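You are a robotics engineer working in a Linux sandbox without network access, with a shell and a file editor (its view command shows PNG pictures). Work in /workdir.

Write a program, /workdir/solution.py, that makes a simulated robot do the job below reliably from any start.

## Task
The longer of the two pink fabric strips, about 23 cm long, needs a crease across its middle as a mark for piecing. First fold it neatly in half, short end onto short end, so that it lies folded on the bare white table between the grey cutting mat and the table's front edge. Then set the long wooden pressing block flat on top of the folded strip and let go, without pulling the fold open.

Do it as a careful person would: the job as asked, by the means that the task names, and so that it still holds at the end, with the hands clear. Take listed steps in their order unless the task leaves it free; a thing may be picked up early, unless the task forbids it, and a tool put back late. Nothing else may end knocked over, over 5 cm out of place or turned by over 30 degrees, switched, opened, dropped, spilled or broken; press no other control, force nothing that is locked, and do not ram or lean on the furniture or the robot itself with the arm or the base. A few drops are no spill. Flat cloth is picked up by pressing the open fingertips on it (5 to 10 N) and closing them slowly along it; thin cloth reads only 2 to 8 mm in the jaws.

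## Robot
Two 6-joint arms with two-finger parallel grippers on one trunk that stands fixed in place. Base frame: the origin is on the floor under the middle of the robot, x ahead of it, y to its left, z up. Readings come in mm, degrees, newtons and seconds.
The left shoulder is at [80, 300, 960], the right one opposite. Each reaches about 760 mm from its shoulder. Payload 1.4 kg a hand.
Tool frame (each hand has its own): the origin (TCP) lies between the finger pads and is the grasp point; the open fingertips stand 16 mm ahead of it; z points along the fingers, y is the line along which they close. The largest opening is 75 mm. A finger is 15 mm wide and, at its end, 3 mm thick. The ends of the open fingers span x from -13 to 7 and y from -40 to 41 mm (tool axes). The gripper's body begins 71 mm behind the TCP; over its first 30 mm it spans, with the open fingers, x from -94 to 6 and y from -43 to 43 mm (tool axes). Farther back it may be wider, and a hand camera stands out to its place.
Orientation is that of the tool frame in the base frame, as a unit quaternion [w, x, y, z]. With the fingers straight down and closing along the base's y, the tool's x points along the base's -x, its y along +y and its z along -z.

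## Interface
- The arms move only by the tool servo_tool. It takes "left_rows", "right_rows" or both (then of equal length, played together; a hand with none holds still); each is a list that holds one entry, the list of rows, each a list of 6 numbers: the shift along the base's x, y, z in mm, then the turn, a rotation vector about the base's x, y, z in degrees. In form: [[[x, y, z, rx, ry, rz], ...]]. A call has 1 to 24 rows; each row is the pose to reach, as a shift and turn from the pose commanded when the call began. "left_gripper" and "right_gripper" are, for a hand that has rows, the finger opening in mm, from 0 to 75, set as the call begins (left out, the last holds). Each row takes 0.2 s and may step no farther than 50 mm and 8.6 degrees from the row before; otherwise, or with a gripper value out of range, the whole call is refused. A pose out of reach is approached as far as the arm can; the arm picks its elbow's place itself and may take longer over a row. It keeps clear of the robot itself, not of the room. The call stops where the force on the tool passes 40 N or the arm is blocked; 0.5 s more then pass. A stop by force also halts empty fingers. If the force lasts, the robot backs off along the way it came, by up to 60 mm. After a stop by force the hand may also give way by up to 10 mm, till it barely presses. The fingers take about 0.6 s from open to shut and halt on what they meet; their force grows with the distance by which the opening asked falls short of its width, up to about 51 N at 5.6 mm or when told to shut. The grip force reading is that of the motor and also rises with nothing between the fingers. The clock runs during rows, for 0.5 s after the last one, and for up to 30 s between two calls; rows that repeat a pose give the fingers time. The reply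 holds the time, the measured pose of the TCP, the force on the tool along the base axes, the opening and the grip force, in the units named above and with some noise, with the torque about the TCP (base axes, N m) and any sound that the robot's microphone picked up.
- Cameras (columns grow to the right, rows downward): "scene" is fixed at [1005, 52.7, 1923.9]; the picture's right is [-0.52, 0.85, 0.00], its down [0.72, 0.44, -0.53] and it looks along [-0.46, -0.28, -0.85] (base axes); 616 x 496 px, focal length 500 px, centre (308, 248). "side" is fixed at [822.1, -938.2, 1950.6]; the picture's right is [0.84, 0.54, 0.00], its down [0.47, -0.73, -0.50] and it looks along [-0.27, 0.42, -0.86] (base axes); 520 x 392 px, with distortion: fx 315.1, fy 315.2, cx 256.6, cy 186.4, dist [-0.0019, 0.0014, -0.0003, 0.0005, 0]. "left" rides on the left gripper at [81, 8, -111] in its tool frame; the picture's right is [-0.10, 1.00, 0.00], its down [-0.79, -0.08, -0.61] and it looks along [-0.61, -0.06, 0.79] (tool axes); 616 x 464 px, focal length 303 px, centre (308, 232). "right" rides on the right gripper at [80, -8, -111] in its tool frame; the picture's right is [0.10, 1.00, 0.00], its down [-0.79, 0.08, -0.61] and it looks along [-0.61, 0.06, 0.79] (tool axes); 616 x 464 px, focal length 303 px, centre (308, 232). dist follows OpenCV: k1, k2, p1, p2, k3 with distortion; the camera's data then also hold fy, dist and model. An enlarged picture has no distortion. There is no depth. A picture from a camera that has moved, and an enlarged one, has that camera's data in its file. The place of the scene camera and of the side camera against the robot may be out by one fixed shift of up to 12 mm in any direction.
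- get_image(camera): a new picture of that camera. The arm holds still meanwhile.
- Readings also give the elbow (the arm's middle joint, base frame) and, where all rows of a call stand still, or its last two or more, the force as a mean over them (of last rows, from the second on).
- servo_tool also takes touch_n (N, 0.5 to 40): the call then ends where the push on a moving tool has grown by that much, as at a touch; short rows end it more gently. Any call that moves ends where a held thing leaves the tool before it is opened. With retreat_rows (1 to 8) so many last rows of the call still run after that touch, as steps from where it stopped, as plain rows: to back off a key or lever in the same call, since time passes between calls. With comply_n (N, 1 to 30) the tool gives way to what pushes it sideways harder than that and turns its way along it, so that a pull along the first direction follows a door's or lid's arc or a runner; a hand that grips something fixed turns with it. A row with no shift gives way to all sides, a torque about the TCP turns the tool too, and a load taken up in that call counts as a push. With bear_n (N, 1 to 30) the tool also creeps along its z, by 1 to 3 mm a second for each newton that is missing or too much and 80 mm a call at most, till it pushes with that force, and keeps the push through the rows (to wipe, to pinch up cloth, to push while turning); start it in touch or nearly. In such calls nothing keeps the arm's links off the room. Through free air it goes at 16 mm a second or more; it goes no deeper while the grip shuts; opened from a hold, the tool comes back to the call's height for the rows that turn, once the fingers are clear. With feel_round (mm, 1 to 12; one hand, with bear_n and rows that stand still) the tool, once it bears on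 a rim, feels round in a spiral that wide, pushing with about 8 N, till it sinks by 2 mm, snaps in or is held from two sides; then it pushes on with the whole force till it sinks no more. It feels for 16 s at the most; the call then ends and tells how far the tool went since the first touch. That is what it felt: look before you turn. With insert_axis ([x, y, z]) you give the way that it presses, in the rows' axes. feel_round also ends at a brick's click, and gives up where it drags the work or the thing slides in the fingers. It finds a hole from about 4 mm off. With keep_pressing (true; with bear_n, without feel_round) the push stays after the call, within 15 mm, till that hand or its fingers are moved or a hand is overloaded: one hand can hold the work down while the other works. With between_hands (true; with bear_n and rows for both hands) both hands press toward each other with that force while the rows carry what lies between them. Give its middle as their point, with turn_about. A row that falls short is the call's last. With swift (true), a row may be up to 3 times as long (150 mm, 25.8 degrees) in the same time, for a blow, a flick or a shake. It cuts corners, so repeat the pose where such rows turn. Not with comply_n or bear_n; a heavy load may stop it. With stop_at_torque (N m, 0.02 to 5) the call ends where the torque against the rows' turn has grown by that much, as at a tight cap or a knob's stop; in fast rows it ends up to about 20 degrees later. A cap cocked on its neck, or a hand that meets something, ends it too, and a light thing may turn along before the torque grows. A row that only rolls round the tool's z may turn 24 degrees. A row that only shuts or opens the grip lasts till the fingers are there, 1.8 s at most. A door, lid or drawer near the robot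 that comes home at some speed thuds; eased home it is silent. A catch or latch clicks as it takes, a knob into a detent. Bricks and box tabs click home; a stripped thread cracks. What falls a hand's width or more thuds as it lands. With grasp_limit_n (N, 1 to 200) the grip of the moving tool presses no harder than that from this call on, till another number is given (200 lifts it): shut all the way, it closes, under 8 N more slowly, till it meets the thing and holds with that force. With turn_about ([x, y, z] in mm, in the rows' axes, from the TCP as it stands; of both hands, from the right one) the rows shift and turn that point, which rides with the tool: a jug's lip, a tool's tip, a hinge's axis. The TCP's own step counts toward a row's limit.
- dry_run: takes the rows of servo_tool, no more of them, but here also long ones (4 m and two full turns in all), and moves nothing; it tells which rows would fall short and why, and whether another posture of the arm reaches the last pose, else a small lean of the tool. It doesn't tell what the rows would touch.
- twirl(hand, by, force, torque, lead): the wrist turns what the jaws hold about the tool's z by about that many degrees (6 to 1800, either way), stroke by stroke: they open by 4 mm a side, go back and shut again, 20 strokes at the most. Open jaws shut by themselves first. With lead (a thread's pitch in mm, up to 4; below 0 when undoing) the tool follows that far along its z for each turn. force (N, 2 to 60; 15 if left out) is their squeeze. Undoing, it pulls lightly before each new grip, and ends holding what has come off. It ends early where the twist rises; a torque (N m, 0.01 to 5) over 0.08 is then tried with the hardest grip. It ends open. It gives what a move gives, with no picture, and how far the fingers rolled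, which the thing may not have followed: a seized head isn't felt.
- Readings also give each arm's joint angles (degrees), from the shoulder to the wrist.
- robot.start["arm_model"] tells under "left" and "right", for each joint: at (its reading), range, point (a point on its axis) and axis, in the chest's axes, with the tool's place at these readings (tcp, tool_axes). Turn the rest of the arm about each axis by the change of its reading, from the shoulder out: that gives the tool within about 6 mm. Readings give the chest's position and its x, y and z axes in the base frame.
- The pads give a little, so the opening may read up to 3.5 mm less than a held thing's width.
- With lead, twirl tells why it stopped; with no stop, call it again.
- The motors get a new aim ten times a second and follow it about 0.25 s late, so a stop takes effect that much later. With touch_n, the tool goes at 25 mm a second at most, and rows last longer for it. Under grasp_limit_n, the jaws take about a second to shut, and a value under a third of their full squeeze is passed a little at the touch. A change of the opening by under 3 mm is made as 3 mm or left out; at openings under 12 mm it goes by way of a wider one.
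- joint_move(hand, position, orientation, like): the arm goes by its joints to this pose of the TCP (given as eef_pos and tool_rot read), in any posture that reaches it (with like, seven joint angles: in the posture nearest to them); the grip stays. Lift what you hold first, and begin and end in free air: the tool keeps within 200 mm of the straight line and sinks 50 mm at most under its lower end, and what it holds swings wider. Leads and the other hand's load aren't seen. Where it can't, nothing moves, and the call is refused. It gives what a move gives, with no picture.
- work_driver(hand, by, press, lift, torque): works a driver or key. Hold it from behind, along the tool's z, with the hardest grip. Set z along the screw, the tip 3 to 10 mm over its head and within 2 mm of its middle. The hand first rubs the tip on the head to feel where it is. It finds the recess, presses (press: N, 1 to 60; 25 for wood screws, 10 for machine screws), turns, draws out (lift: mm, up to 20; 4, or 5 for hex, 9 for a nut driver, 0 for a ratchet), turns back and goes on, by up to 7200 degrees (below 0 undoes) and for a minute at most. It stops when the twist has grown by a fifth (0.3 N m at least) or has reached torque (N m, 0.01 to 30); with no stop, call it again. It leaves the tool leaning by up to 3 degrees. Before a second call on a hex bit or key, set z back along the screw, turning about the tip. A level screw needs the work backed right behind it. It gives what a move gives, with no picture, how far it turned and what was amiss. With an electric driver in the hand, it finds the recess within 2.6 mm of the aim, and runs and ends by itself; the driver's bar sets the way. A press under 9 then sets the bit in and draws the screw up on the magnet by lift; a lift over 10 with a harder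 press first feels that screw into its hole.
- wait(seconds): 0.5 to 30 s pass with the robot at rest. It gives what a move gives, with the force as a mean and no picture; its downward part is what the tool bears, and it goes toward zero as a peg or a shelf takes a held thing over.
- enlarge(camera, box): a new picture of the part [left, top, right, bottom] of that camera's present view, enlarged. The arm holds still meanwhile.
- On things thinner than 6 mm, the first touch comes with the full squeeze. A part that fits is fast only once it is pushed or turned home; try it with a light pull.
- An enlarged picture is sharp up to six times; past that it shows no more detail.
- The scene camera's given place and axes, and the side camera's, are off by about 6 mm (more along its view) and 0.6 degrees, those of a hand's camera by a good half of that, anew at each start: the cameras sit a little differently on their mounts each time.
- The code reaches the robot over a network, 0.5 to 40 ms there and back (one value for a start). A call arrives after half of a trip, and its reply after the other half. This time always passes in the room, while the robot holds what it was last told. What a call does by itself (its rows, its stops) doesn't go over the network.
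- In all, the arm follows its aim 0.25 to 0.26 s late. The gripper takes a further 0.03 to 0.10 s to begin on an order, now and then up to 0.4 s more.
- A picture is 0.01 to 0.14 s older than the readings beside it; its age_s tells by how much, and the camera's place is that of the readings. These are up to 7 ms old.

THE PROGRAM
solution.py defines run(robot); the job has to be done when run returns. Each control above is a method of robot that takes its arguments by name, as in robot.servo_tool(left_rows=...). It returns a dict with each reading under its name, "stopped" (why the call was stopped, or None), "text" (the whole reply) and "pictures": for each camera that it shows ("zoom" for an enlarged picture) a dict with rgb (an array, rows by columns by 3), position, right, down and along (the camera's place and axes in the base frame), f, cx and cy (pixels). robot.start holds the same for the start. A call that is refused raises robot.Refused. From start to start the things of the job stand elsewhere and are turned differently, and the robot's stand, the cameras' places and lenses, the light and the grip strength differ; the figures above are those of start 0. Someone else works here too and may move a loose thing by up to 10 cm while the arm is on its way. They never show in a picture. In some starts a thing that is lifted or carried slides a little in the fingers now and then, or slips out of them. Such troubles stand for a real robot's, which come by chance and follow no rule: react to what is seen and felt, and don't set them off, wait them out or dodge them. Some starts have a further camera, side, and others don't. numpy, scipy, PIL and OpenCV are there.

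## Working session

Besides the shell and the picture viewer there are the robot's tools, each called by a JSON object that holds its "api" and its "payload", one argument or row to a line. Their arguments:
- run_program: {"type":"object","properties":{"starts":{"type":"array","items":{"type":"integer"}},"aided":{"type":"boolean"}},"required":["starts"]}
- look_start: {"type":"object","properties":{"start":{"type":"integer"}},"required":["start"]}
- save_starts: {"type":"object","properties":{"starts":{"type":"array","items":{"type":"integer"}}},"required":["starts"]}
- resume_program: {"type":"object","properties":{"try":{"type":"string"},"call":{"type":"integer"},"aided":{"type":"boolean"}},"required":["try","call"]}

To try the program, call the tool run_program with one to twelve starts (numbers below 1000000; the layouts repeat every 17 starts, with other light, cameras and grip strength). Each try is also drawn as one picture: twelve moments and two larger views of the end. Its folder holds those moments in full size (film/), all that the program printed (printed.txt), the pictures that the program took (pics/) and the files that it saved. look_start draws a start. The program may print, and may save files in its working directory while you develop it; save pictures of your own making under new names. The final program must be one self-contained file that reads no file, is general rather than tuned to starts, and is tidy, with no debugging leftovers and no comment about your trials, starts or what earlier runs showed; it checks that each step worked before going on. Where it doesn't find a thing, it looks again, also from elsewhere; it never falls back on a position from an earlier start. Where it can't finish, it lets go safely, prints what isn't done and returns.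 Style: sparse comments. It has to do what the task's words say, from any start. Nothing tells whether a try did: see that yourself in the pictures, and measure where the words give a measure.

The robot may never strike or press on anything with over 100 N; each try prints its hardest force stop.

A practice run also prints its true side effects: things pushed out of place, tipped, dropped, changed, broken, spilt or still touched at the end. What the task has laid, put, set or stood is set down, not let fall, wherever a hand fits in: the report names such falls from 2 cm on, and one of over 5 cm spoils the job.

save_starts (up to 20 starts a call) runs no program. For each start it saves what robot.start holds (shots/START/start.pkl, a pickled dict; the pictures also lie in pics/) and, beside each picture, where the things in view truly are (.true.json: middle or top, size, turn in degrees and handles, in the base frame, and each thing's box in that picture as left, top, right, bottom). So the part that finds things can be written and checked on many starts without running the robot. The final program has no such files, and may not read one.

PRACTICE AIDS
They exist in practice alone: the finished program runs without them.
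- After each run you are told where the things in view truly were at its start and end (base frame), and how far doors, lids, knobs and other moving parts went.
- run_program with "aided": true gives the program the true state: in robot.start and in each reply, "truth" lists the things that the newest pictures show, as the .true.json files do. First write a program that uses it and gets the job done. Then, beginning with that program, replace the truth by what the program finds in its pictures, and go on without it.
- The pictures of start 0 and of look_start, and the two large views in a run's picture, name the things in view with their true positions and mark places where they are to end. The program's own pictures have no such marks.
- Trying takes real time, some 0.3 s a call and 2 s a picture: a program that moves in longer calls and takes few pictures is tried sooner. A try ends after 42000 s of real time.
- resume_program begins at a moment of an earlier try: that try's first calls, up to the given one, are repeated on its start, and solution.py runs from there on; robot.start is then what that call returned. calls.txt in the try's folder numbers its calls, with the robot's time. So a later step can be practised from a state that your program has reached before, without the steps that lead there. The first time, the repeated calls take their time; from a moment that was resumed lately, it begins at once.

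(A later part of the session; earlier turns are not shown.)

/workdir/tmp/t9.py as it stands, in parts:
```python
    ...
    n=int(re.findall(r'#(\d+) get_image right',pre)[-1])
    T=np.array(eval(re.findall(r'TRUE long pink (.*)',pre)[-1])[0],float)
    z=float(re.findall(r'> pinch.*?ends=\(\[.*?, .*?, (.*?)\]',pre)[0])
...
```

{"api": "run_program", "payload": {
  "starts": [205,210,212,213],
  "aided": true
}}

```text
start 205: the program ran to its end; ended at 89 s after 78 calls; force stops 0; side effects: none; picture: runs/013_start205/film.png
truly, at the start (base frame, mm): long pink fabric strip middle [470.0, -318.0, 880.0], its own corners [[458.0, -436.0, 880.0], [520.0, -425.0, 880.0], [482.0, -204.0, 880.0], [420.0, -207.0, 880.0]], 100% lying open; cutting table front strip top [425.0, -500.0, 880.0], turned -90.0 degrees; wooden pressing clapper middle [414.0, -69.0, 900.0], turned 110.0 degrees
truly, at the end (base frame, mm): long pink fabric strip middle [463.0, -257.0, 881.0], its own corners [[424.0, -207.0, 881.0], [476.0, -196.0, 881.0], [484.0, -205.0, 880.0], [422.0, -208.0, 880.0]], 53% lying open; cutting table front strip top [425.0, -500.0, 880.0], turned -90.0 degrees; wooden pressing clapper middle [453.0, -263.0, 901.0], turned 97.0 degrees
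! carry_block: Setback('the right arm was stopped in row 5 (right hand): the held thing left the tool; the commanded pose is now t

start 210: the program ran to its end; ended at 66 s after 64 calls; force stops 0; side effects: none; picture: runs/013_start210/film.png
truly, at the start (base frame, mm): long pink fabric strip middle [470.0, -318.0, 880.0], its own corners [[458.0, -436.0, 880.0], [520.0, -425.0, 880.0], [482.0, -204.0, 880.0], [420.0, -207.0, 880.0]], 100% lying open; cutting table front strip top [425.0, -500.0, 880.0], turned -90.0 degrees; wooden pressing clapper middle [435.0, -34.0, 900.0], turned -99.0 degrees
truly, at the end (base frame, mm): long pink fabric strip middle [460.0, -261.0, 880.0], its own corners [[434.0, -209.0, 881.0], [476.0, -203.0, 881.0], [484.0, -210.0, 880.0], [422.0, -210.0, 880.0]], 53% lying open; cutting table front strip top [425.0, -500.0, 880.0], turned -90.0 degrees; wooden pressing clapper middle [461.0, -263.0, 901.0], turned -83.0 degrees

start 212: the program ran to its end; ended at 66 s after 62 calls; force stops 0; side effects: none; picture: runs/013_start212/film.png
truly, at the start (base frame, mm): long pink fabric strip middle [470.0, -368.0, 880.0], its own corners [[458.0, -486.0, 880.0], [520.0, -475.0, 880.0], [482.0, -254.0, 880.0], [420.0, -257.0, 880.0]], 100% lying open; cutting table front strip top [425.0, -550.0, 880.0], turned -90.0 degrees; wooden pressing clapper middle [443.0, -65.0, 900.0], turned 87.0 degrees
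truly, at the end (base frame, mm): long pink fabric strip middle [439.0, -314.0, 880.0], its own corners [[405.0, -266.0, 881.0], [446.0, -253.0, 881.0], [456.0, -261.0, 880.0], [395.0, -270.0, 880.0]], 53% lying open; cutting table front strip top [425.0, -550.0, 880.0], turned -90.0 degrees; wooden pressing clapper middle [435.0, -321.0, 901.0], turned 105.0 degrees

start 213: the program ran to its end; ended at 70 s after 67 calls; force stops 0; side effects: none; picture: runs/013_start213/film.png
truly, at the start (base frame, mm): long pink fabric strip middle [470.0, -318.0, 880.0], its own corners [[458.0, -436.0, 880.0], [520.0, -425.0, 880.0], [482.0, -204.0, 880.0], [420.0, -207.0, 880.0]], 100% lying open; cutting table front strip top [425.0, -500.0, 880.0], turned -90.0 degrees; wooden pressing clapper middle [438.0, 1.0, 900.0], turned -72.0 degrees
truly, at the end (base frame, mm): long pink fabric strip middle [458.0, -263.0, 880.0], its own corners [[421.0, -210.0, 881.0], [484.0, -205.0, 881.0], [483.0, -211.0, 880.0], [421.0, -210.0, 880.0]], 54% lying open; cutting table front strip top [425.0, -500.0, 880.0], turned -90.0 degrees; wooden pressing clapper middle [456.0, -264.0, 901.0], turned -86.0 degrees
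```

```bash
cd /workdir && for s in 210 212 213 205; do echo == $s; sed -n '/^> judge_fold/,$p' runs/013_start$s/log.txt | grep "TRUE\|^> plan\|^> see_block\|held_block\|judge\|^!" | sed -e 's/    TRUE wooden pr/   Tw/; s/    TRUE long pink/   Tp/; s/> held_block -> Block/H/; s/> see_block -> /S /' | cut -c1-140 | (if [ $s = 210 ]; then cat; else grep "Tp\|judge\|^S\|^!"; fi); done
```

```text
== 210
> judge_fold -> True mid=[ 462.4 -260.8  881.8] yaw=97.4 L=-2.9 W=1.1
> plan -> ((right, 80.74, 10, 0, 0), [462.4, -260.8, 881.8], 16.66) 
   Tw ([398, -78, 900], -99, 0)
S [-40.2, -34.1, 0.5] Block([395.9, -68.3, 880.5] yaw -98.1 tilt [-0.  0.] s 0.98) skew=[-1.2  2.1  1.9]
> plan -> ((right, 81.93, 10, 0, 0), [462.4, -260.8, 881.8], 15.48) 
S [1.5, -5.4, 0.3] Block([397.4, -73.6, 880.7] yaw -98.6 tilt [0. 0.] s 0.97) skew=[-1.8  2.7  1.9]
> plan -> ((right, 81.39, 10, 0, 0), [462.4, -260.8, 881.8], 16.02) 
S [-1.3, 6.2, 0.4] Block([396.1, -67.5, 881.1] yaw -98.4 tilt [ 0. -0.] s 0.98) skew=[-1.1  2.7  1.9]
   Tw ([399, -79, 900], -99, 0)
   Tw ([395, -79, 921], -99, 1)
H([392.8, -69.9, 903.4] yaw -98.2 tilt [-1.1 -1.3] s 0.94) 
   Tw ([396, -78, 922], -99, 1)
H([393.8, -69.4, 905.0] yaw -98.1 tilt [-0.9 -1.1] s 0.94) 
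   Tw ([421, -135, 930], -94, 1)
H([420.7, -129.0, 912.7] yaw -93.4 tilt [0.2 0.4] s 0.96) 
   Tw ([439, -198, 931], -88, 1)
H([439.1, -194.5, 912.1] yaw -87.3 tilt [-0.3  0.4] s 0.98) 
   Tw ([460, -261, 939], -83, 2)
H([460.7, -259.7, 918.5] yaw -82.2 tilt [0.7 0.6] s 0.97) 
   Tw ([464, -262, 924], -83, 2)
H([464.6, -260.7, 902.9] yaw -82.3 tilt [0.5 0.5] s 0.96) 
   Tp ([[427, -208, 887], [482, -204, 887], [484, -210, 880], [422, -209, 880]], 887)
   Tw ([462, -263, 906], -83, 2)
   Tp ([[435, -209, 881], [477, -203, 882], [484, -210, 880], [422, -210, 880]], 882)
   Tw ([461, -263, 901], -83, 1)
   Tp ([[434, -209, 881], [476, -203, 881], [484, -210, 880], [422, -210, 880]], 881)
   Tw ([461, -263, 901], -83, 0)
S [-2.0, -3.4, -3.6] Block([460.4, -264.2, 878.2] yaw -82.1 tilt [-0.  0.] s 0.97) skew=[-1.1  1.8  1.9]
== 212
> judge_fold -> True mid=[ 439.9 -317.4  879.9] yaw=105.5 L=-3.6 W=0.2
S [6.0, 0.1, -2.6] Block([445.5, -62.7, 874.5] yaw 87.2 tilt [ 0. -0.] s 0.98) skew=[0.4 0.5 0. ]
S [-0.7, 4.0, 2.4] Block([444.8, -58.6, 876.9] yaw 87.2 tilt [-0.  0.] s 0.99) skew=[1.1 0.3 0. ]
   Tp ([[399, -267, 885], [449, -253, 886], [456, -260, 880], [395, -269, 880]], 886)
   Tp ([[405, -266, 880], [446, -253, 883], [456, -261, 880], [395, -270, 880]], 884)
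   Tp ([[405, -266, 881], [446, -253, 882], [456, -261, 880], [395, -270, 880]], 884)
   Tp ([[405, -266, 881], [446, -253, 881], [456, -261, 880], [395, -270, 880]], 881)
S [-7.1, -2.3, -5.7] Block([432.8, -319.7, 874.2] yaw 105.3 tilt [ 0. -0.] s 0.97) skew=[ 1.  -0.8  0. ]
== 213
> judge_fold -> True mid=[ 458.8 -262.2  878.4] yaw=96.1 L=-3.5 W=-0.4
S [-1.0, -4.9, -0.5] Block([438.9, 0.4, 874.3] yaw -71.6 tilt [0. 0.] s 0.98) skew=[-1.6 -2.6  0.1]
S [-0.9, 0.4, 4.8] Block([438.0, 0.8, 879.1] yaw -71.6 tilt [-0. -0.] s 0.99) skew=[-1.5 -3.   0.1]
S [0.0, 0.2, 0.0] Block([438.1, 1.0, 879.1] yaw -71.7 tilt [-0.  0.] s 0.99) skew=[-1.6 -3.2  0.1]
   Tp ([[421, -210, 882], [484, -205, 883], [483, -211, 880], [421, -210, 880]], 883)
   Tp ([[421, -210, 882], [484, -205, 882], [483, -211, 880], [421, -210, 880]], 882)
   Tp ([[421, -210, 882], [484, -205, 881], [483, -211, 880], [421, -210, 880]], 882)
   Tp ([[421, -210, 881], [484, -205, 881], [483, -211, 880], [421, -210, 880]], 881)
S [-2.5, 3.7, -1.7] Block([456.3, -258.5, 876.7] yaw -86.5 tilt [-0. -0.] s 0.98) skew=[-1.  -3.5  0.1]
== 205
> judge_fold -> True mid=[ 457.  -259.3  879.2] yaw=97.1 L=-1.9 W=0.5
S [2.5, 4.1, -1.0] Block([416.3, -65.9, 876.1] yaw 109.7 tilt [-0. -0.] s 0.98) skew=[-1.2  0.1 -4.4]
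S [-1.3, 2.3, 1.9] Block([415.0, -63.6, 878.0] yaw 109.6 tilt [-0.  0.] s 0.99) skew=[-0.9  0.3 -4.4]
   Tp ([[427, -206, 881], [479, -198, 881], [487, -205, 880], [425, -207, 880]], 895)
! carry_block: Setback('the right arm was stopped in row 5 (right hand): the held thing left the tool; the commanded pose is now the measure
S [1.0, 5.8, -3.0] Block([429.7, -116.1, 876.1] yaw 107.1 tilt [0. 0.] s 0.97) skew=[-0.7  0.2 -4.4]
S [-0.8, 0.5, 1.2] Block([428.9, -115.6, 877.3] yaw 107.1 tilt [-0.  0.] s 0.99) skew=[-0.5  0.3 -4.4]
   Tp ([[425, -207, 881], [477, -198, 881], [485, -205, 880], [423, -208, 880]], 895)
   Tp ([[424, -210, 890], [482, -199, 887], [484, -205, 880], [422, -209, 880]], 895)
   Tp ([[424, -209, 888], [482, -199, 886], [484, -205, 880], [422, -209, 880]], 889)
   Tp ([[424, -207, 881], [476, -196, 882], [484, -205, 880], [422, -209, 880]], 885)
   Tp ([[424, -207, 881], [476, -196, 881], [484, -205, 880], [422, -208, 880]], 884)
S [-1.3, -0.8, -4.1] Block([455.7, -260.1, 875.1] yaw 96.6 tilt [ 0. -0.] s 0.97) skew=[-1.1  0.1 -4.4]
```

```bash
cd /workdir && cat build.sh && wc -l src/* && cat src/10_vision.py
```

```text
#!/bin/bash
cd /workdir
cat src/*.py > solution.py
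if [ "$1" != final ]; then
  echo '_QUIET = ("fixed", "views", "first_views", "enlarged", "outlooks", "room", "across", "goal", "resting_places", "lead", "bring", "seek", "release")' >> solution.py
  cat dev/overlay.py >> solution.py
  [ -n "$1" ] && cat "$1" >> solution.py
fi
python3 -m py_compile solution.py
  356 src/10_vision.py
  168 src/20_arm.py
  546 src/30_job.py
 1070 total
"""Fold the long pink strip in half and set the wooden pressing block on the fold."""
from collections import namedtuple
from contextlib import suppress
from itertools import cycle, islice, product

import cv2
import numpy as np
from scipy import ndimage
from scipy.optimize import least_squares
from scipy.spatial.transform import Rotation

STRIP_LENGTH = 230.0
BLOCK_LENGTH, BLOCK_WIDE, BLOCK_NARROW, BLOCK_HEIGHT = 200.0, 68.0, 53.0, 40.0
TIP = np.array([0.0, 0.0, 16.0])
X, Y, UP = np.eye(3)

Block = namedtuple("Block", "foot axes score")
Line = namedtuple("Line", "point inward")


class Setback(Exception):
    """A step did not work, but may on another try."""


class Unfinished(Exception):
    """The job cannot go on."""


# ---- geometry ----

def unit(v):
    return np.asarray(v, float) / (np.linalg.norm(v) + 1e-12)


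def flat(v):
    return np.asarray(v, float) * [1, 1, 0]


def turn(degrees):
    return Rotation.from_rotvec(degrees, degrees=True).as_matrix()


def turn_of(R):
    return Rotation.from_matrix(R).as_rotvec(degrees=True)


def heading(v):
    return np.degrees(np.arctan2(v[1], v[0]))


def direction(yaw):
    return turn(UP * yaw) @ X


def wrap(angle, period=360):
    return (angle + period / 2) % period - period / 2


def tool_axes(yaw, lean, roll=0.0):
    """Fingers down, leaning toward the heading yaw and closing across it."""
    return turn(UP * yaw) @ turn(X * roll) @ turn(-Y * lean) @ np.diag([-1.0, 1.0, -1.0])


def project(pic, points):
    d = np.asarray(points, float) - pic["position"]
    depth = np.maximum(d @ pic["along"], 5.0)
    return np.stack([pic["cx"] + pic["f"] * (d @ pic["right"]) / depth,
                     pic["cy"] + pic["f"] * (d @ pic["down"]) / depth], -1)


def on_plane(pic, uv, z):
    uv = (np.asarray(uv, float) - [pic["cx"], pic["cy"]]) / pic["f"]
    ray = pic["along"] + uv[..., :1] * pic["right"] + uv[..., 1:] * pic["down"]
    return pic["position"] + ray * (z - pic["position"][2]) / np.minimum(ray[..., 2:], -0.02)


def moved(pic, R=np.eye(3), pivot=np.zeros(3), shift=np.zeros(3)):
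    axes = {k: R @ pic[k] for k in ("right", "down", "along")}
    return {**pic, **axes, "position": pivot + R @ (pic["position"] - pivot) + shift}


def hull_gap(points, p, n):
    """Signed distances of border points p, with normals n, from the like-facing sides of a convex hull."""
    poly = points[cv2.convexHull(points.astype(np.float32), returnPoints=False)[:, 0]]
    t = np.roll(poly, -1, 0) - poly
    sides = np.c_[t[:, 1], -t[:, 0]] / (np.linalg.norm(t, axis=1, keepdims=True) + 1e-9)
    gap = p @ sides.T - (sides * poly).sum(1)
    facing = n @ sides.T
    return np.where(facing > np.minimum(0.75, facing.max(1, keepdims=True) - 0.01), gap, -1e9).max(1)


def gap_between(a, b):
    """Distance on the table between two convex things; negative if they overlap."""
    hulls = [cv2.convexHull(p[:, :2].astype(np.float32)) for p in (a, b)]
    return min(-cv2.pointPolygonTest(h, tuple(map(float, p)), True) for h, o in (hulls, hulls[::-1]) for p in o[:, 0])


def robust_fit(gaps, sigma, scales):
    """Parameters, each held near zero by its sigma, that bring most gaps to zero."""
    sigma = np.asarray(sigma, float)
    x = np.zeros(len(sigma))
    for scale in scales:
        def residual(x):
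            g = gaps(x * sigma)
            return np.r_[np.sign(g) * np.sqrt(np.log1p((g / scale) ** 2)) * np.sqrt(60 / len(g)), x]
        x = least_squares(residual, x, max_nfev=25, ftol=1e-4).x
    return x * sigma


# ---- pictures ----

def balanced(pic):
    """Adds the picture scaled so that the white table reads 1 in each colour."""
    rgb = pic["rgb"].astype(np.float32)
    few = rgb[::4, ::4].reshape(-1, 3)
    white = np.median(few[few.min(1) >= np.percentile(few.min(1), 75)], axis=0)
    return {**pic, "colour": rgb / np.maximum(white, 1)}


def sample(image, uv):
    return ndimage.map_coordinates(image, [uv[..., 1], uv[..., 0]], order=1, mode="nearest")


def pinkness(c):
    return (c[..., 0] + 0.5 * c[..., 2] - 1.5 * c[..., 1]) / (c.sum(-1) + 0.1)


def woodness(c):
    return (c[..., 0] - c[..., 2]) / (c.sum(-1) + 0.1)


def tidy(mask, close):
    mask = cv2.morphologyEx(mask.astype(np.uint8), cv2.MORPH_CLOSE, np.ones((close, close), np.uint8))
    return cv2.morphologyEx(mask, cv2.MORPH_OPEN, np.ones((3, 3), np.uint8)) > 0


def pink_mask(pic):
    c = cv2.GaussianBlur(pic["colour"], (0, 0), 0.8)
    r, g, b = c[..., 0], c[..., 1], c[..., 2]
    return tidy((pinkness(c) > 0.08) & (b > 0.97 * g) & (r > b) & (r > 0.25), 5)


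def wood_mask(pic):
    c = cv2.GaussianBlur(pic["colour"], (0, 0), 0.8)
    r, g, b = c[..., 0], c[..., 1], c[..., 2]
    return tidy((woodness(c) > 0.06) & (g > 1.08 * b) & (r > g) & (b > 0.25 * r) & (r > 0.2), 3)


def blobs(mask, least):
    count, labels, stats, _ = cv2.connectedComponentsWithStats(mask.astype(np.uint8))
    return [labels == k for k in np.argsort(-stats[:, 4]) if k and stats[k, 4] >= least]


def pixels(mask):
    return np.argwhere(mask)[:, ::-1].astype(float)


def filled(pic, points):
    mask = np.zeros(pic["rgb"].shape[:2], np.uint8)
    uv = np.clip(project(pic, points), -5000, 5000)
    cv2.fillConvexPoly(mask, cv2.convexHull(np.round(uv).astype(np.int32)), 1)
    return mask > 0


def outline(pic, mask, tone, brighter):
    """Sub-pixel border points and outward normals of a mask, where nothing dark hides its edge."""
    found = cv2.findContours(mask.astype(np.uint8), cv2.RETR_EXTERNAL, cv2.CHAIN_APPROX_NONE)[0]
    contours = [c[:, 0].astype(float) for c in found if len(c) > 20]
    if not contours:
        return np.zeros((0, 2)), np.zeros((0, 2))
    p = np.vstack(contours)
    t = np.vstack([np.roll(c, -4, 0) - np.roll(c, 4, 0) for c in contours])
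    n = np.c_[-t[:, 1], t[:, 0]] / (np.linalg.norm(t, axis=1, keepdims=True) + 1e-9)
    steps = np.arange(-6, 5.01, 0.5)
    across = p[:, None] + steps[:, None] * n[:, None]
    profile = sample(tone(pic["colour"]), across)
    inner, outer = profile[:, :5].mean(1), profile[:, -4:].mean(1)
    level = (profile - outer[:, None]) / np.maximum(inner - outer, 1e-3)[:, None]
    shift = steps[0] - 0.25 + 0.5 * np.clip((level - 0.3) / 0.4, 0, 1).sum(1)
    light = sample(pic["colour"].mean(2), across)
    keep = (light[:, -6:].min(1) > brighter * np.median(light[:, :5])) & (inner - outer > 0.04) & (abs(shift) < 3.5)
    keep &= (p > 5).all(1) & (p < np.array(mask.shape[::-1]) - 6).all(1)
    return (p + shift[:, None] * n)[keep], n[keep]


def laid_out(pic, p, n, z):
    """Border points and their normals, carried from the picture onto a level plane."""
    points = on_plane(pic, p, z)
    t = on_plane(pic, p + np.c_[-n[:, 1], n[:, 0]], z) - points
    normals = np.c_[t[:, 1], -t[:, 0]] / (np.linalg.norm(t, axis=1, keepdims=True) + 1e-9)
    normals *= np.sign((normals * (on_plane(pic, p + n, z) - points)[:, :2]).sum(1))[:, None]
    return points[:, :2], normals


# ---- the strip and the table ----

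def ends(quad):
    return quad[:2].mean(0), quad[2:].mean(0)


def axis_of(quad):
    near, far = ends(quad)
    return unit(far - near)


def length_of(quad):
    return np.linalg.norm(np.subtract(*ends(quad)))


def width_of(quad):
    return cv2.contourArea(quad[:, :2].astype(np.float32)) / length_of(quad)


def rectangle(points, z):
    box = cv2.boxPoints(cv2.minAreaRect(points[:, :2].astype(np.float32))).astype(float)
    if np.linalg.norm(box[0] - box[1]) > np.linalg.norm(box[1] - box[2]):
        box = np.roll(box, 1, 0)
    return np.c_[box, np.full(4, z)]


def open_strip(pic):
    """Corners of the long strip lying open on the white table; its length gives its distance."""
    z = pic["position"][2] - 1000
    for blob in blobs(pink_mask(pic), 120):
        box = rectangle(on_plane(pic, pixels(blob), z), z)
        around = ndimage.binary_dilation(blob, iterations=7) & ~ndimage.binary_dilation(blob, iterations=3)
        p, n = outline(pic, blob, pinkness, 0.85)
        if not 2.8 < length_of(box) / width_of(box) < 4.6 or len(p) < 40 or np.median(pic["colour"][around]) < 0.65:
            continue
        p, n = laid_out(pic, p, n, z)
        mm = length_of(box) / STRIP_LENGTH
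        x = robust_fit(lambda x: hull_gap(box[:, :2] + x.reshape(4, 2) * mm, p, n) / mm, [20] * 8, (4, 1))
        quad = box + np.c_[x.reshape(4, 2) * mm, np.zeros(4)]
        good = p[abs(hull_gap(quad[:, :2], p, n)) < 2.5 * mm]
        rim = np.vstack([np.linspace(a, b, 12)[1:-1, :2] for a, b in zip(quad, np.roll(quad, -1, 0))])
        seen = np.linalg.norm(rim[:, None] - good, axis=2).min(1, initial=1e9) < 6 * mm
        if seen.reshape(4, -1).mean(1).min() >= 0.5 and 3.2 < length_of(quad) / width_of(quad) < 4.2:
            return pic["position"] + (quad - pic["position"]) * STRIP_LENGTH / length_of(quad)
    return None


def cloth_near(pic, place, reach=200):
    """The largest pink patch whose middle lies within reach of a place on the table."""
    for blob in blobs(pink_mask(pic), 120):
        if np.linalg.norm(on_plane(pic, pixels(blob).mean(0), place[2]) - place) < reach:
            return blob
    return None


def white_edge(pic, middle, side):
    """The nearest long line, before (side -1) or behind (+1) the middle, at which the white table ends."""
    c = cv2.GaussianBlur(pic["colour"], (0, 0), 0.8)
    white = np.log(c.min(2) + 0.05) - 3 * abs(woodness(c))
    white[ndimage.binary_dilation(pink_mask(pic), iterations=2)] = 0
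    offsets, along = np.arange(-20, 330, 2.0), np.arange(-260, 261, 8.0)
    best = None
    for yaw in np.arange(-12, 12.1, 1):
        out = side * direction(yaw)
        grid = middle + offsets[:, None, None] * out + along[:, None] * direction(yaw + 90)
        values = sample(white, project(pic, grid))
        drop = np.percentile(values[:-5] - values[5:], 40, axis=1)
        k = int(np.argmax(drop > 0.2))
        k += int(np.argmax(drop[k:k + 8]))
        score = np.clip(values[k] - values[k + 5], 0, 0.4).mean() - offsets[k] / 500
        if drop[k] > 0.2 and (best is None or score > best[0]):
            best = score, Line(middle + (offsets[k] + 5) * out, -out)


def inside(line, points):
    return (points - line.point) @ line.inward


# ---- the block ----

def block_shape(corner=13.0, edge=5.0):
    points = []
    for (end, width), side in product(((1, BLOCK_WIDE), (-1, BLOCK_NARROW)), (1, -1)):
        for a, (z, inset) in product(np.radians([0, 30, 60, 90]),
                                     ((0, 2), (2, 0), (BLOCK_HEIGHT - edge, 0), (BLOCK_HEIGHT, 0.6 * edge))):
            points.append([end * (BLOCK_LENGTH / 2 - corner + (corner - inset) * np.cos(a)),
                           side * (width / 2 - corner + (corner - inset) * np.sin(a)), z])
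    return np.array(points)


BLOCK_SHAPE = block_shape()


def level_block(foot, yaw):
    return Block(foot, turn(UP * yaw), 0)


def yaw_of(block):
    return heading(block.axes[:, 0])


def block_points(block):
    return BLOCK_SHAPE @ block.axes.T + block.foot


def carried(block, R, pivot, shift=0):
    return block._replace(foot=pivot + R @ (block.foot - pivot) + shift, axes=R @ block.axes)


def fit_block(pic, p, n, block, pivot, sigma):
    """Shifts the block along its own axes and turns it about the pivot till it fits the border points."""
    p, n = p[::1 + len(p) // 300], n[::1 + len(p) // 300]
    mm = pic["f"] / np.linalg.norm(block.foot - pic["position"])

    def posed(x):
        return carried(block, turn(block.axes @ x[3:]), pivot, block.axes @ x[:3])

    def gaps(x):
        return hull_gap(project(pic, block_points(posed(x))), p, n) / mm

    x = robust_fit(gaps, sigma, (12, 3, 1))
    return posed(x)._replace(score=np.exp(-(gaps(x) / 3) ** 2).mean())


def find_block(pic, z, front, guess=None):
    """The pose of the block on the table at height z that best explains a wood-coloured patch."""
    height, width = pic["rgb"].shape[:2]
    ground = on_plane(pic, np.stack(np.meshgrid(np.arange(width), np.arange(height)), -1), z)
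    over_table = inside(front, ground) > 0
    wood = wood_mask(pic) & over_table
    visible = over_table & (wood | (pic["colour"].max(2) > 0.4))
    sigma = [80, 80, 5, 2, 2, 30] if "tip" in pic else [80, 80, 0.1, 0.01, 0.01, 30]
    best = None
    for blob in blobs(wood, 150)[:5]:
        box = rectangle(on_plane(pic, pixels(blob)[::3], z + BLOCK_HEIGHT / 2), z)
        if not (60 < length_of(box) < 420 and 25 < width_of(box) < 160):
            continue
        p, n = outline(pic, blob, woodness, 0.5)
        keep = sample(over_table.astype(np.float32), p + 3 * n) > 0.9
        if keep.sum() < 40:
            continue
        starts = [(box.mean(0), heading(axis_of(box)))]
        if guess is not None:
            starts.append((guess.foot, yaw_of(guess)))
        for (foot, yaw), flip in product(starts, (0, 180)):
            block = fit_block(pic, p[keep], n[keep], level_block(foot, yaw + flip), pic.get("tip", foot), sigma)
            shape = filled(pic, block_points(block))
            overlap = (shape & blob).sum() / max(((shape & visible & (blob | ~wood)) | blob).sum(), 1)
            if (shape & blob).sum() > 0.3 * shape.sum() and (best is None or block.score * overlap > best.score):
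                best = block._replace(score=block.score * overlap)
    return best if best is not None and best.score > 0.5 else None


def held_block(pic, block):
    """Where the block now sits between the fingers: it can only slide and pivot in their plane."""
    near = ndimage.binary_dilation(filled(pic, block_points(block)), iterations=15)
    p, n = outline(pic, wood_mask(pic) & near, woodness, 0.5)
    if len(p) < 60:
        return block
    seen = fit_block(pic, p, n, block, pic["tip"], [4, 1, 10, 0.5, 3, 0.5])
    return seen if seen.score > 0.5 else block
```

```bash
cd /workdir && cat src/20_arm.py
```

```text
# ---- the arm ----

FULL_OPEN = 75.0


class Kinematics:
    def __init__(self, start, side):
        model = start["arm_model"][side]
        use = [i for i, (low, high) in enumerate(model["range"]) if high > low]
        chest, origin = np.array(start["chest axes"], float), np.array(start["chest position"], float)
        self.rest = np.array(model["at"], float)[use]
        self.low, self.high = np.array(model["range"], float)[use].T
        self.points = np.array(model["point"], float)[use] @ chest + origin
        self.axes = np.array([unit(a) for a in np.array(model["axis"], float)[use] @ chest])
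        self.tool = Rotation.from_matrix((np.array(model["tool_axes"], float) @ chest).T).as_matrix()
        self.tip = np.array(model["tcp"], float) @ chest + origin + self.tool @ TIP
        self.base = self.points[0]

    def forward(self, q):
        R, t, points, axes = np.eye(3), np.zeros(3), [], []
        for step, point, axis in zip(turn(self.axes * (q - self.rest)[:, None]), self.points, self.axes):
            points.append(R @ point + t)
            axes.append(R @ axis)
            R, t = R @ step, R @ (point - step @ point) + t
        return R @ self.tip + t, R @ self.tool, np.array(points), np.array(axes)

    def margin(self, tip, axes):
        """Degrees left to the nearest joint limit or the stretched elbow; negative out of reach."""
        q = self.rest.copy()
        for _ in range(30):
            at, R, points, joint_axes = self.forward(q)
            error = np.r_[tip - at, 200 * np.radians(turn_of(axes @ R.T))]
            if np.linalg.norm(error) < 0.3:
                return min((q - self.low).min(), (self.high - q).min(), q[2] - 22)
            J = np.vstack([np.cross(joint_axes, at - points).T, 200 * joint_axes.T])
            step = np.degrees(np.linalg.solve(J.T @ J + 50 * np.eye(len(q)), J.T @ error))
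            q += step * min(1, 25 / abs(step).max())
        return -90.0


class Hand:
    """Moves the point between the fingertips. Orientations are true ones, as far as the camera has shown."""

    def __init__(self, robot, side):
        self.robot, self.side = robot, side
        self.arm = Kinematics(robot.start, side)
        self.mount = None
        self.skew = np.zeros(3)
        self.read(robot.start)
        self.home = self.tip, self.axes
        self.calibrate(robot.start["pictures"].get(side))

    def read(self, reply):
        w, x, y, z = reply[self.side + "_tool_rot"]
        self.rot = Rotation.from_quat([x, y, z, w]).as_matrix()
        self.tcp = np.array(reply[self.side + "_eef_pos"], float)
        self.tip = self.tcp + self.rot @ TIP
        self.width = reply[self.side + "_width"]
        self.stopped = reply.get("stopped")

    def bearing(self, tip):
        return heading(tip - self.arm.base)

    def facing(self, tip, yaw, period=360):
        """The heading equal to yaw that twists the wrist least."""
        return self.bearing(tip) + wrap(yaw - self.bearing(tip), period)

    def error(self, tip):
        """Turn from the read to the true orientation; it swings round with the arm."""
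        return turn(turn(UP * self.bearing(tip)) @ self.skew)

    def correct(self, degrees):
        self.skew = turn(-UP * self.bearing(self.tip)) @ turn_of(turn(degrees) @ self.error(self.tip))

    @property
    def axes(self):
        return self.error(self.tip) @ self.rot

    def margin(self, tip, axes):
        return self.arm.margin(tip, self.error(tip).T @ axes)

    def calibrate(self, pic):
        """Finds how the camera sits on its mount from where it sees the two fingertips."""
        if pic is None or self.width < 40:
            return
        corners = np.array([self.tcp + self.rot @ [5.5, s * (self.width / 2 + 1.9), 16] for s in (-1, 1)])
        grey = cv2.GaussianBlur(pic["rgb"].max(2).astype(np.float32), (0, 0), 0.6)
        seen = []
        for u, v in project(pic, corners).astype(int) - 22:
            window = cv2.resize(grey[v:v + 60, u:u + 45], None, fx=4, fy=4, interpolation=cv2.INTER_CUBIC)
            dark, light = np.percentile(window, [8, 70])
            fingers = [b for b in blobs(window < dark + 0.4 * (light - dark), 500) if b[-1].any()]
            if not fingers or light < 1.6 * dark:
                return
            rows, columns = np.nonzero(fingers[0])
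            seen.append([u + columns[rows < rows.min() + 6].mean() / 4 - 0.4, v + rows.min() / 4 - 0.5])
        fit = least_squares(lambda d: np.r_[2 * (project(pic, corners - self.rot @ d) - seen).ravel(), d / 3], np.zeros(3))
        if fit.cost < 20:
            self.mount = fit.x

    def look(self):
        pic = self.robot.get_image(camera=self.side)["pictures"][self.side]
        if self.mount is None:
            self.calibrate(pic)
        if self.mount is not None:
            pic = moved(pic, shift=self.rot @ self.mount)
        return {**balanced(moved(pic, self.error(self.tip), self.tip)), "tip": self.tip}

    def servo(self, rows, grip=None, **options):
        options[self.side + "_rows"] = [np.asarray(rows, float).tolist()]
        if grip is not None:
            options[self.side + "_gripper"] = float(grip)
        self.read(self.robot.servo_tool(**options))

    def move(self, tip, axes=None, step=30.0, grip=None):
        goal = self.rot if axes is None else self.error(tip).T @ axes
        start, rot, swing = self.tip, self.rot, turn_of(goal @ self.rot.T)
        count = int(np.ceil(max(1, np.linalg.norm(tip - start) / step, np.linalg.norm(swing) / min(6, step / 2.5))))
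        poses = [(start + (tip - start) * f, turn(swing * f) @ rot) for f in np.arange(1, count + 1) / count]
        for i in range(0, count, 24):
            if i and np.linalg.norm(self.tip - poses[i - 1][0]) > 20:
                break
            tip_from, rot_from = poses[i - 1] if i else (start, rot)
            self.servo([np.r_[p - R @ TIP - tip_from + rot_from @ TIP, turn_of(R @ rot_from.T)]
                        for p, R in poses[i:i + 24]], grip)
            if self.stopped:
                raise Setback(f"the {self.side} arm was {self.stopped}")

    def place(self, tip, axes=None, within=2.0, tries=2, step=15.0):
        """A move, and more for what the soft joints leave over."""
        axes = self.axes if axes is None else axes
        for _ in range(tries):
            self.move(tip, axes, step)
            if np.linalg.norm(self.tip - tip) < within:
                break

    def hover(self, tip, yaw, lean, grip=None):
        """Goes to a point in free air, leaning as much more as the reach needs."""
        twist = wrap(heading(self.axes[:, 1]) - 90 - self.bearing(self.tip))
        if abs(wrap(yaw - self.bearing(tip)) - twist) > 150:
            self.hover((self.tip + tip) / 2, self.bearing((self.tip + tip) / 2), lean)
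        lean = next((a for a in np.arange(lean, 50, 4) if self.margin(tip, tool_axes(yaw, a)) > 4), lean)
        self.move(tip, tool_axes(yaw, lean), grip=grip)

    def park(self):
        if np.linalg.norm(self.tip - self.home[0]) > 30:
            self.move(*self.home, grip=FULL_OPEN)

    def grip(self, width, rows=5, **options):
        self.servo(np.zeros((rows, 6)), width, **options)

    def pressing(self, force):
        # The arm bends outward under an upward load, so a firm push is aimed a little inward.
        axis = unit(-UP - 0.06 * (force - 2) * direction(self.bearing(self.tip)))
        return {"bear_n": force, "insert_axis": axis.tolist()}

    def land(self, force, lowest):
        """Creeps down until it rests with that force; False if nothing bears it above the lowest height."""
        for _ in range(10):
            height = self.tip[2]
            self.servo(np.zeros((6, 6)), **self.pressing(force))
            if self.tip[2] < lowest:
                return False
            if height - self.tip[2] < 0.6:
                return True
        return False
```

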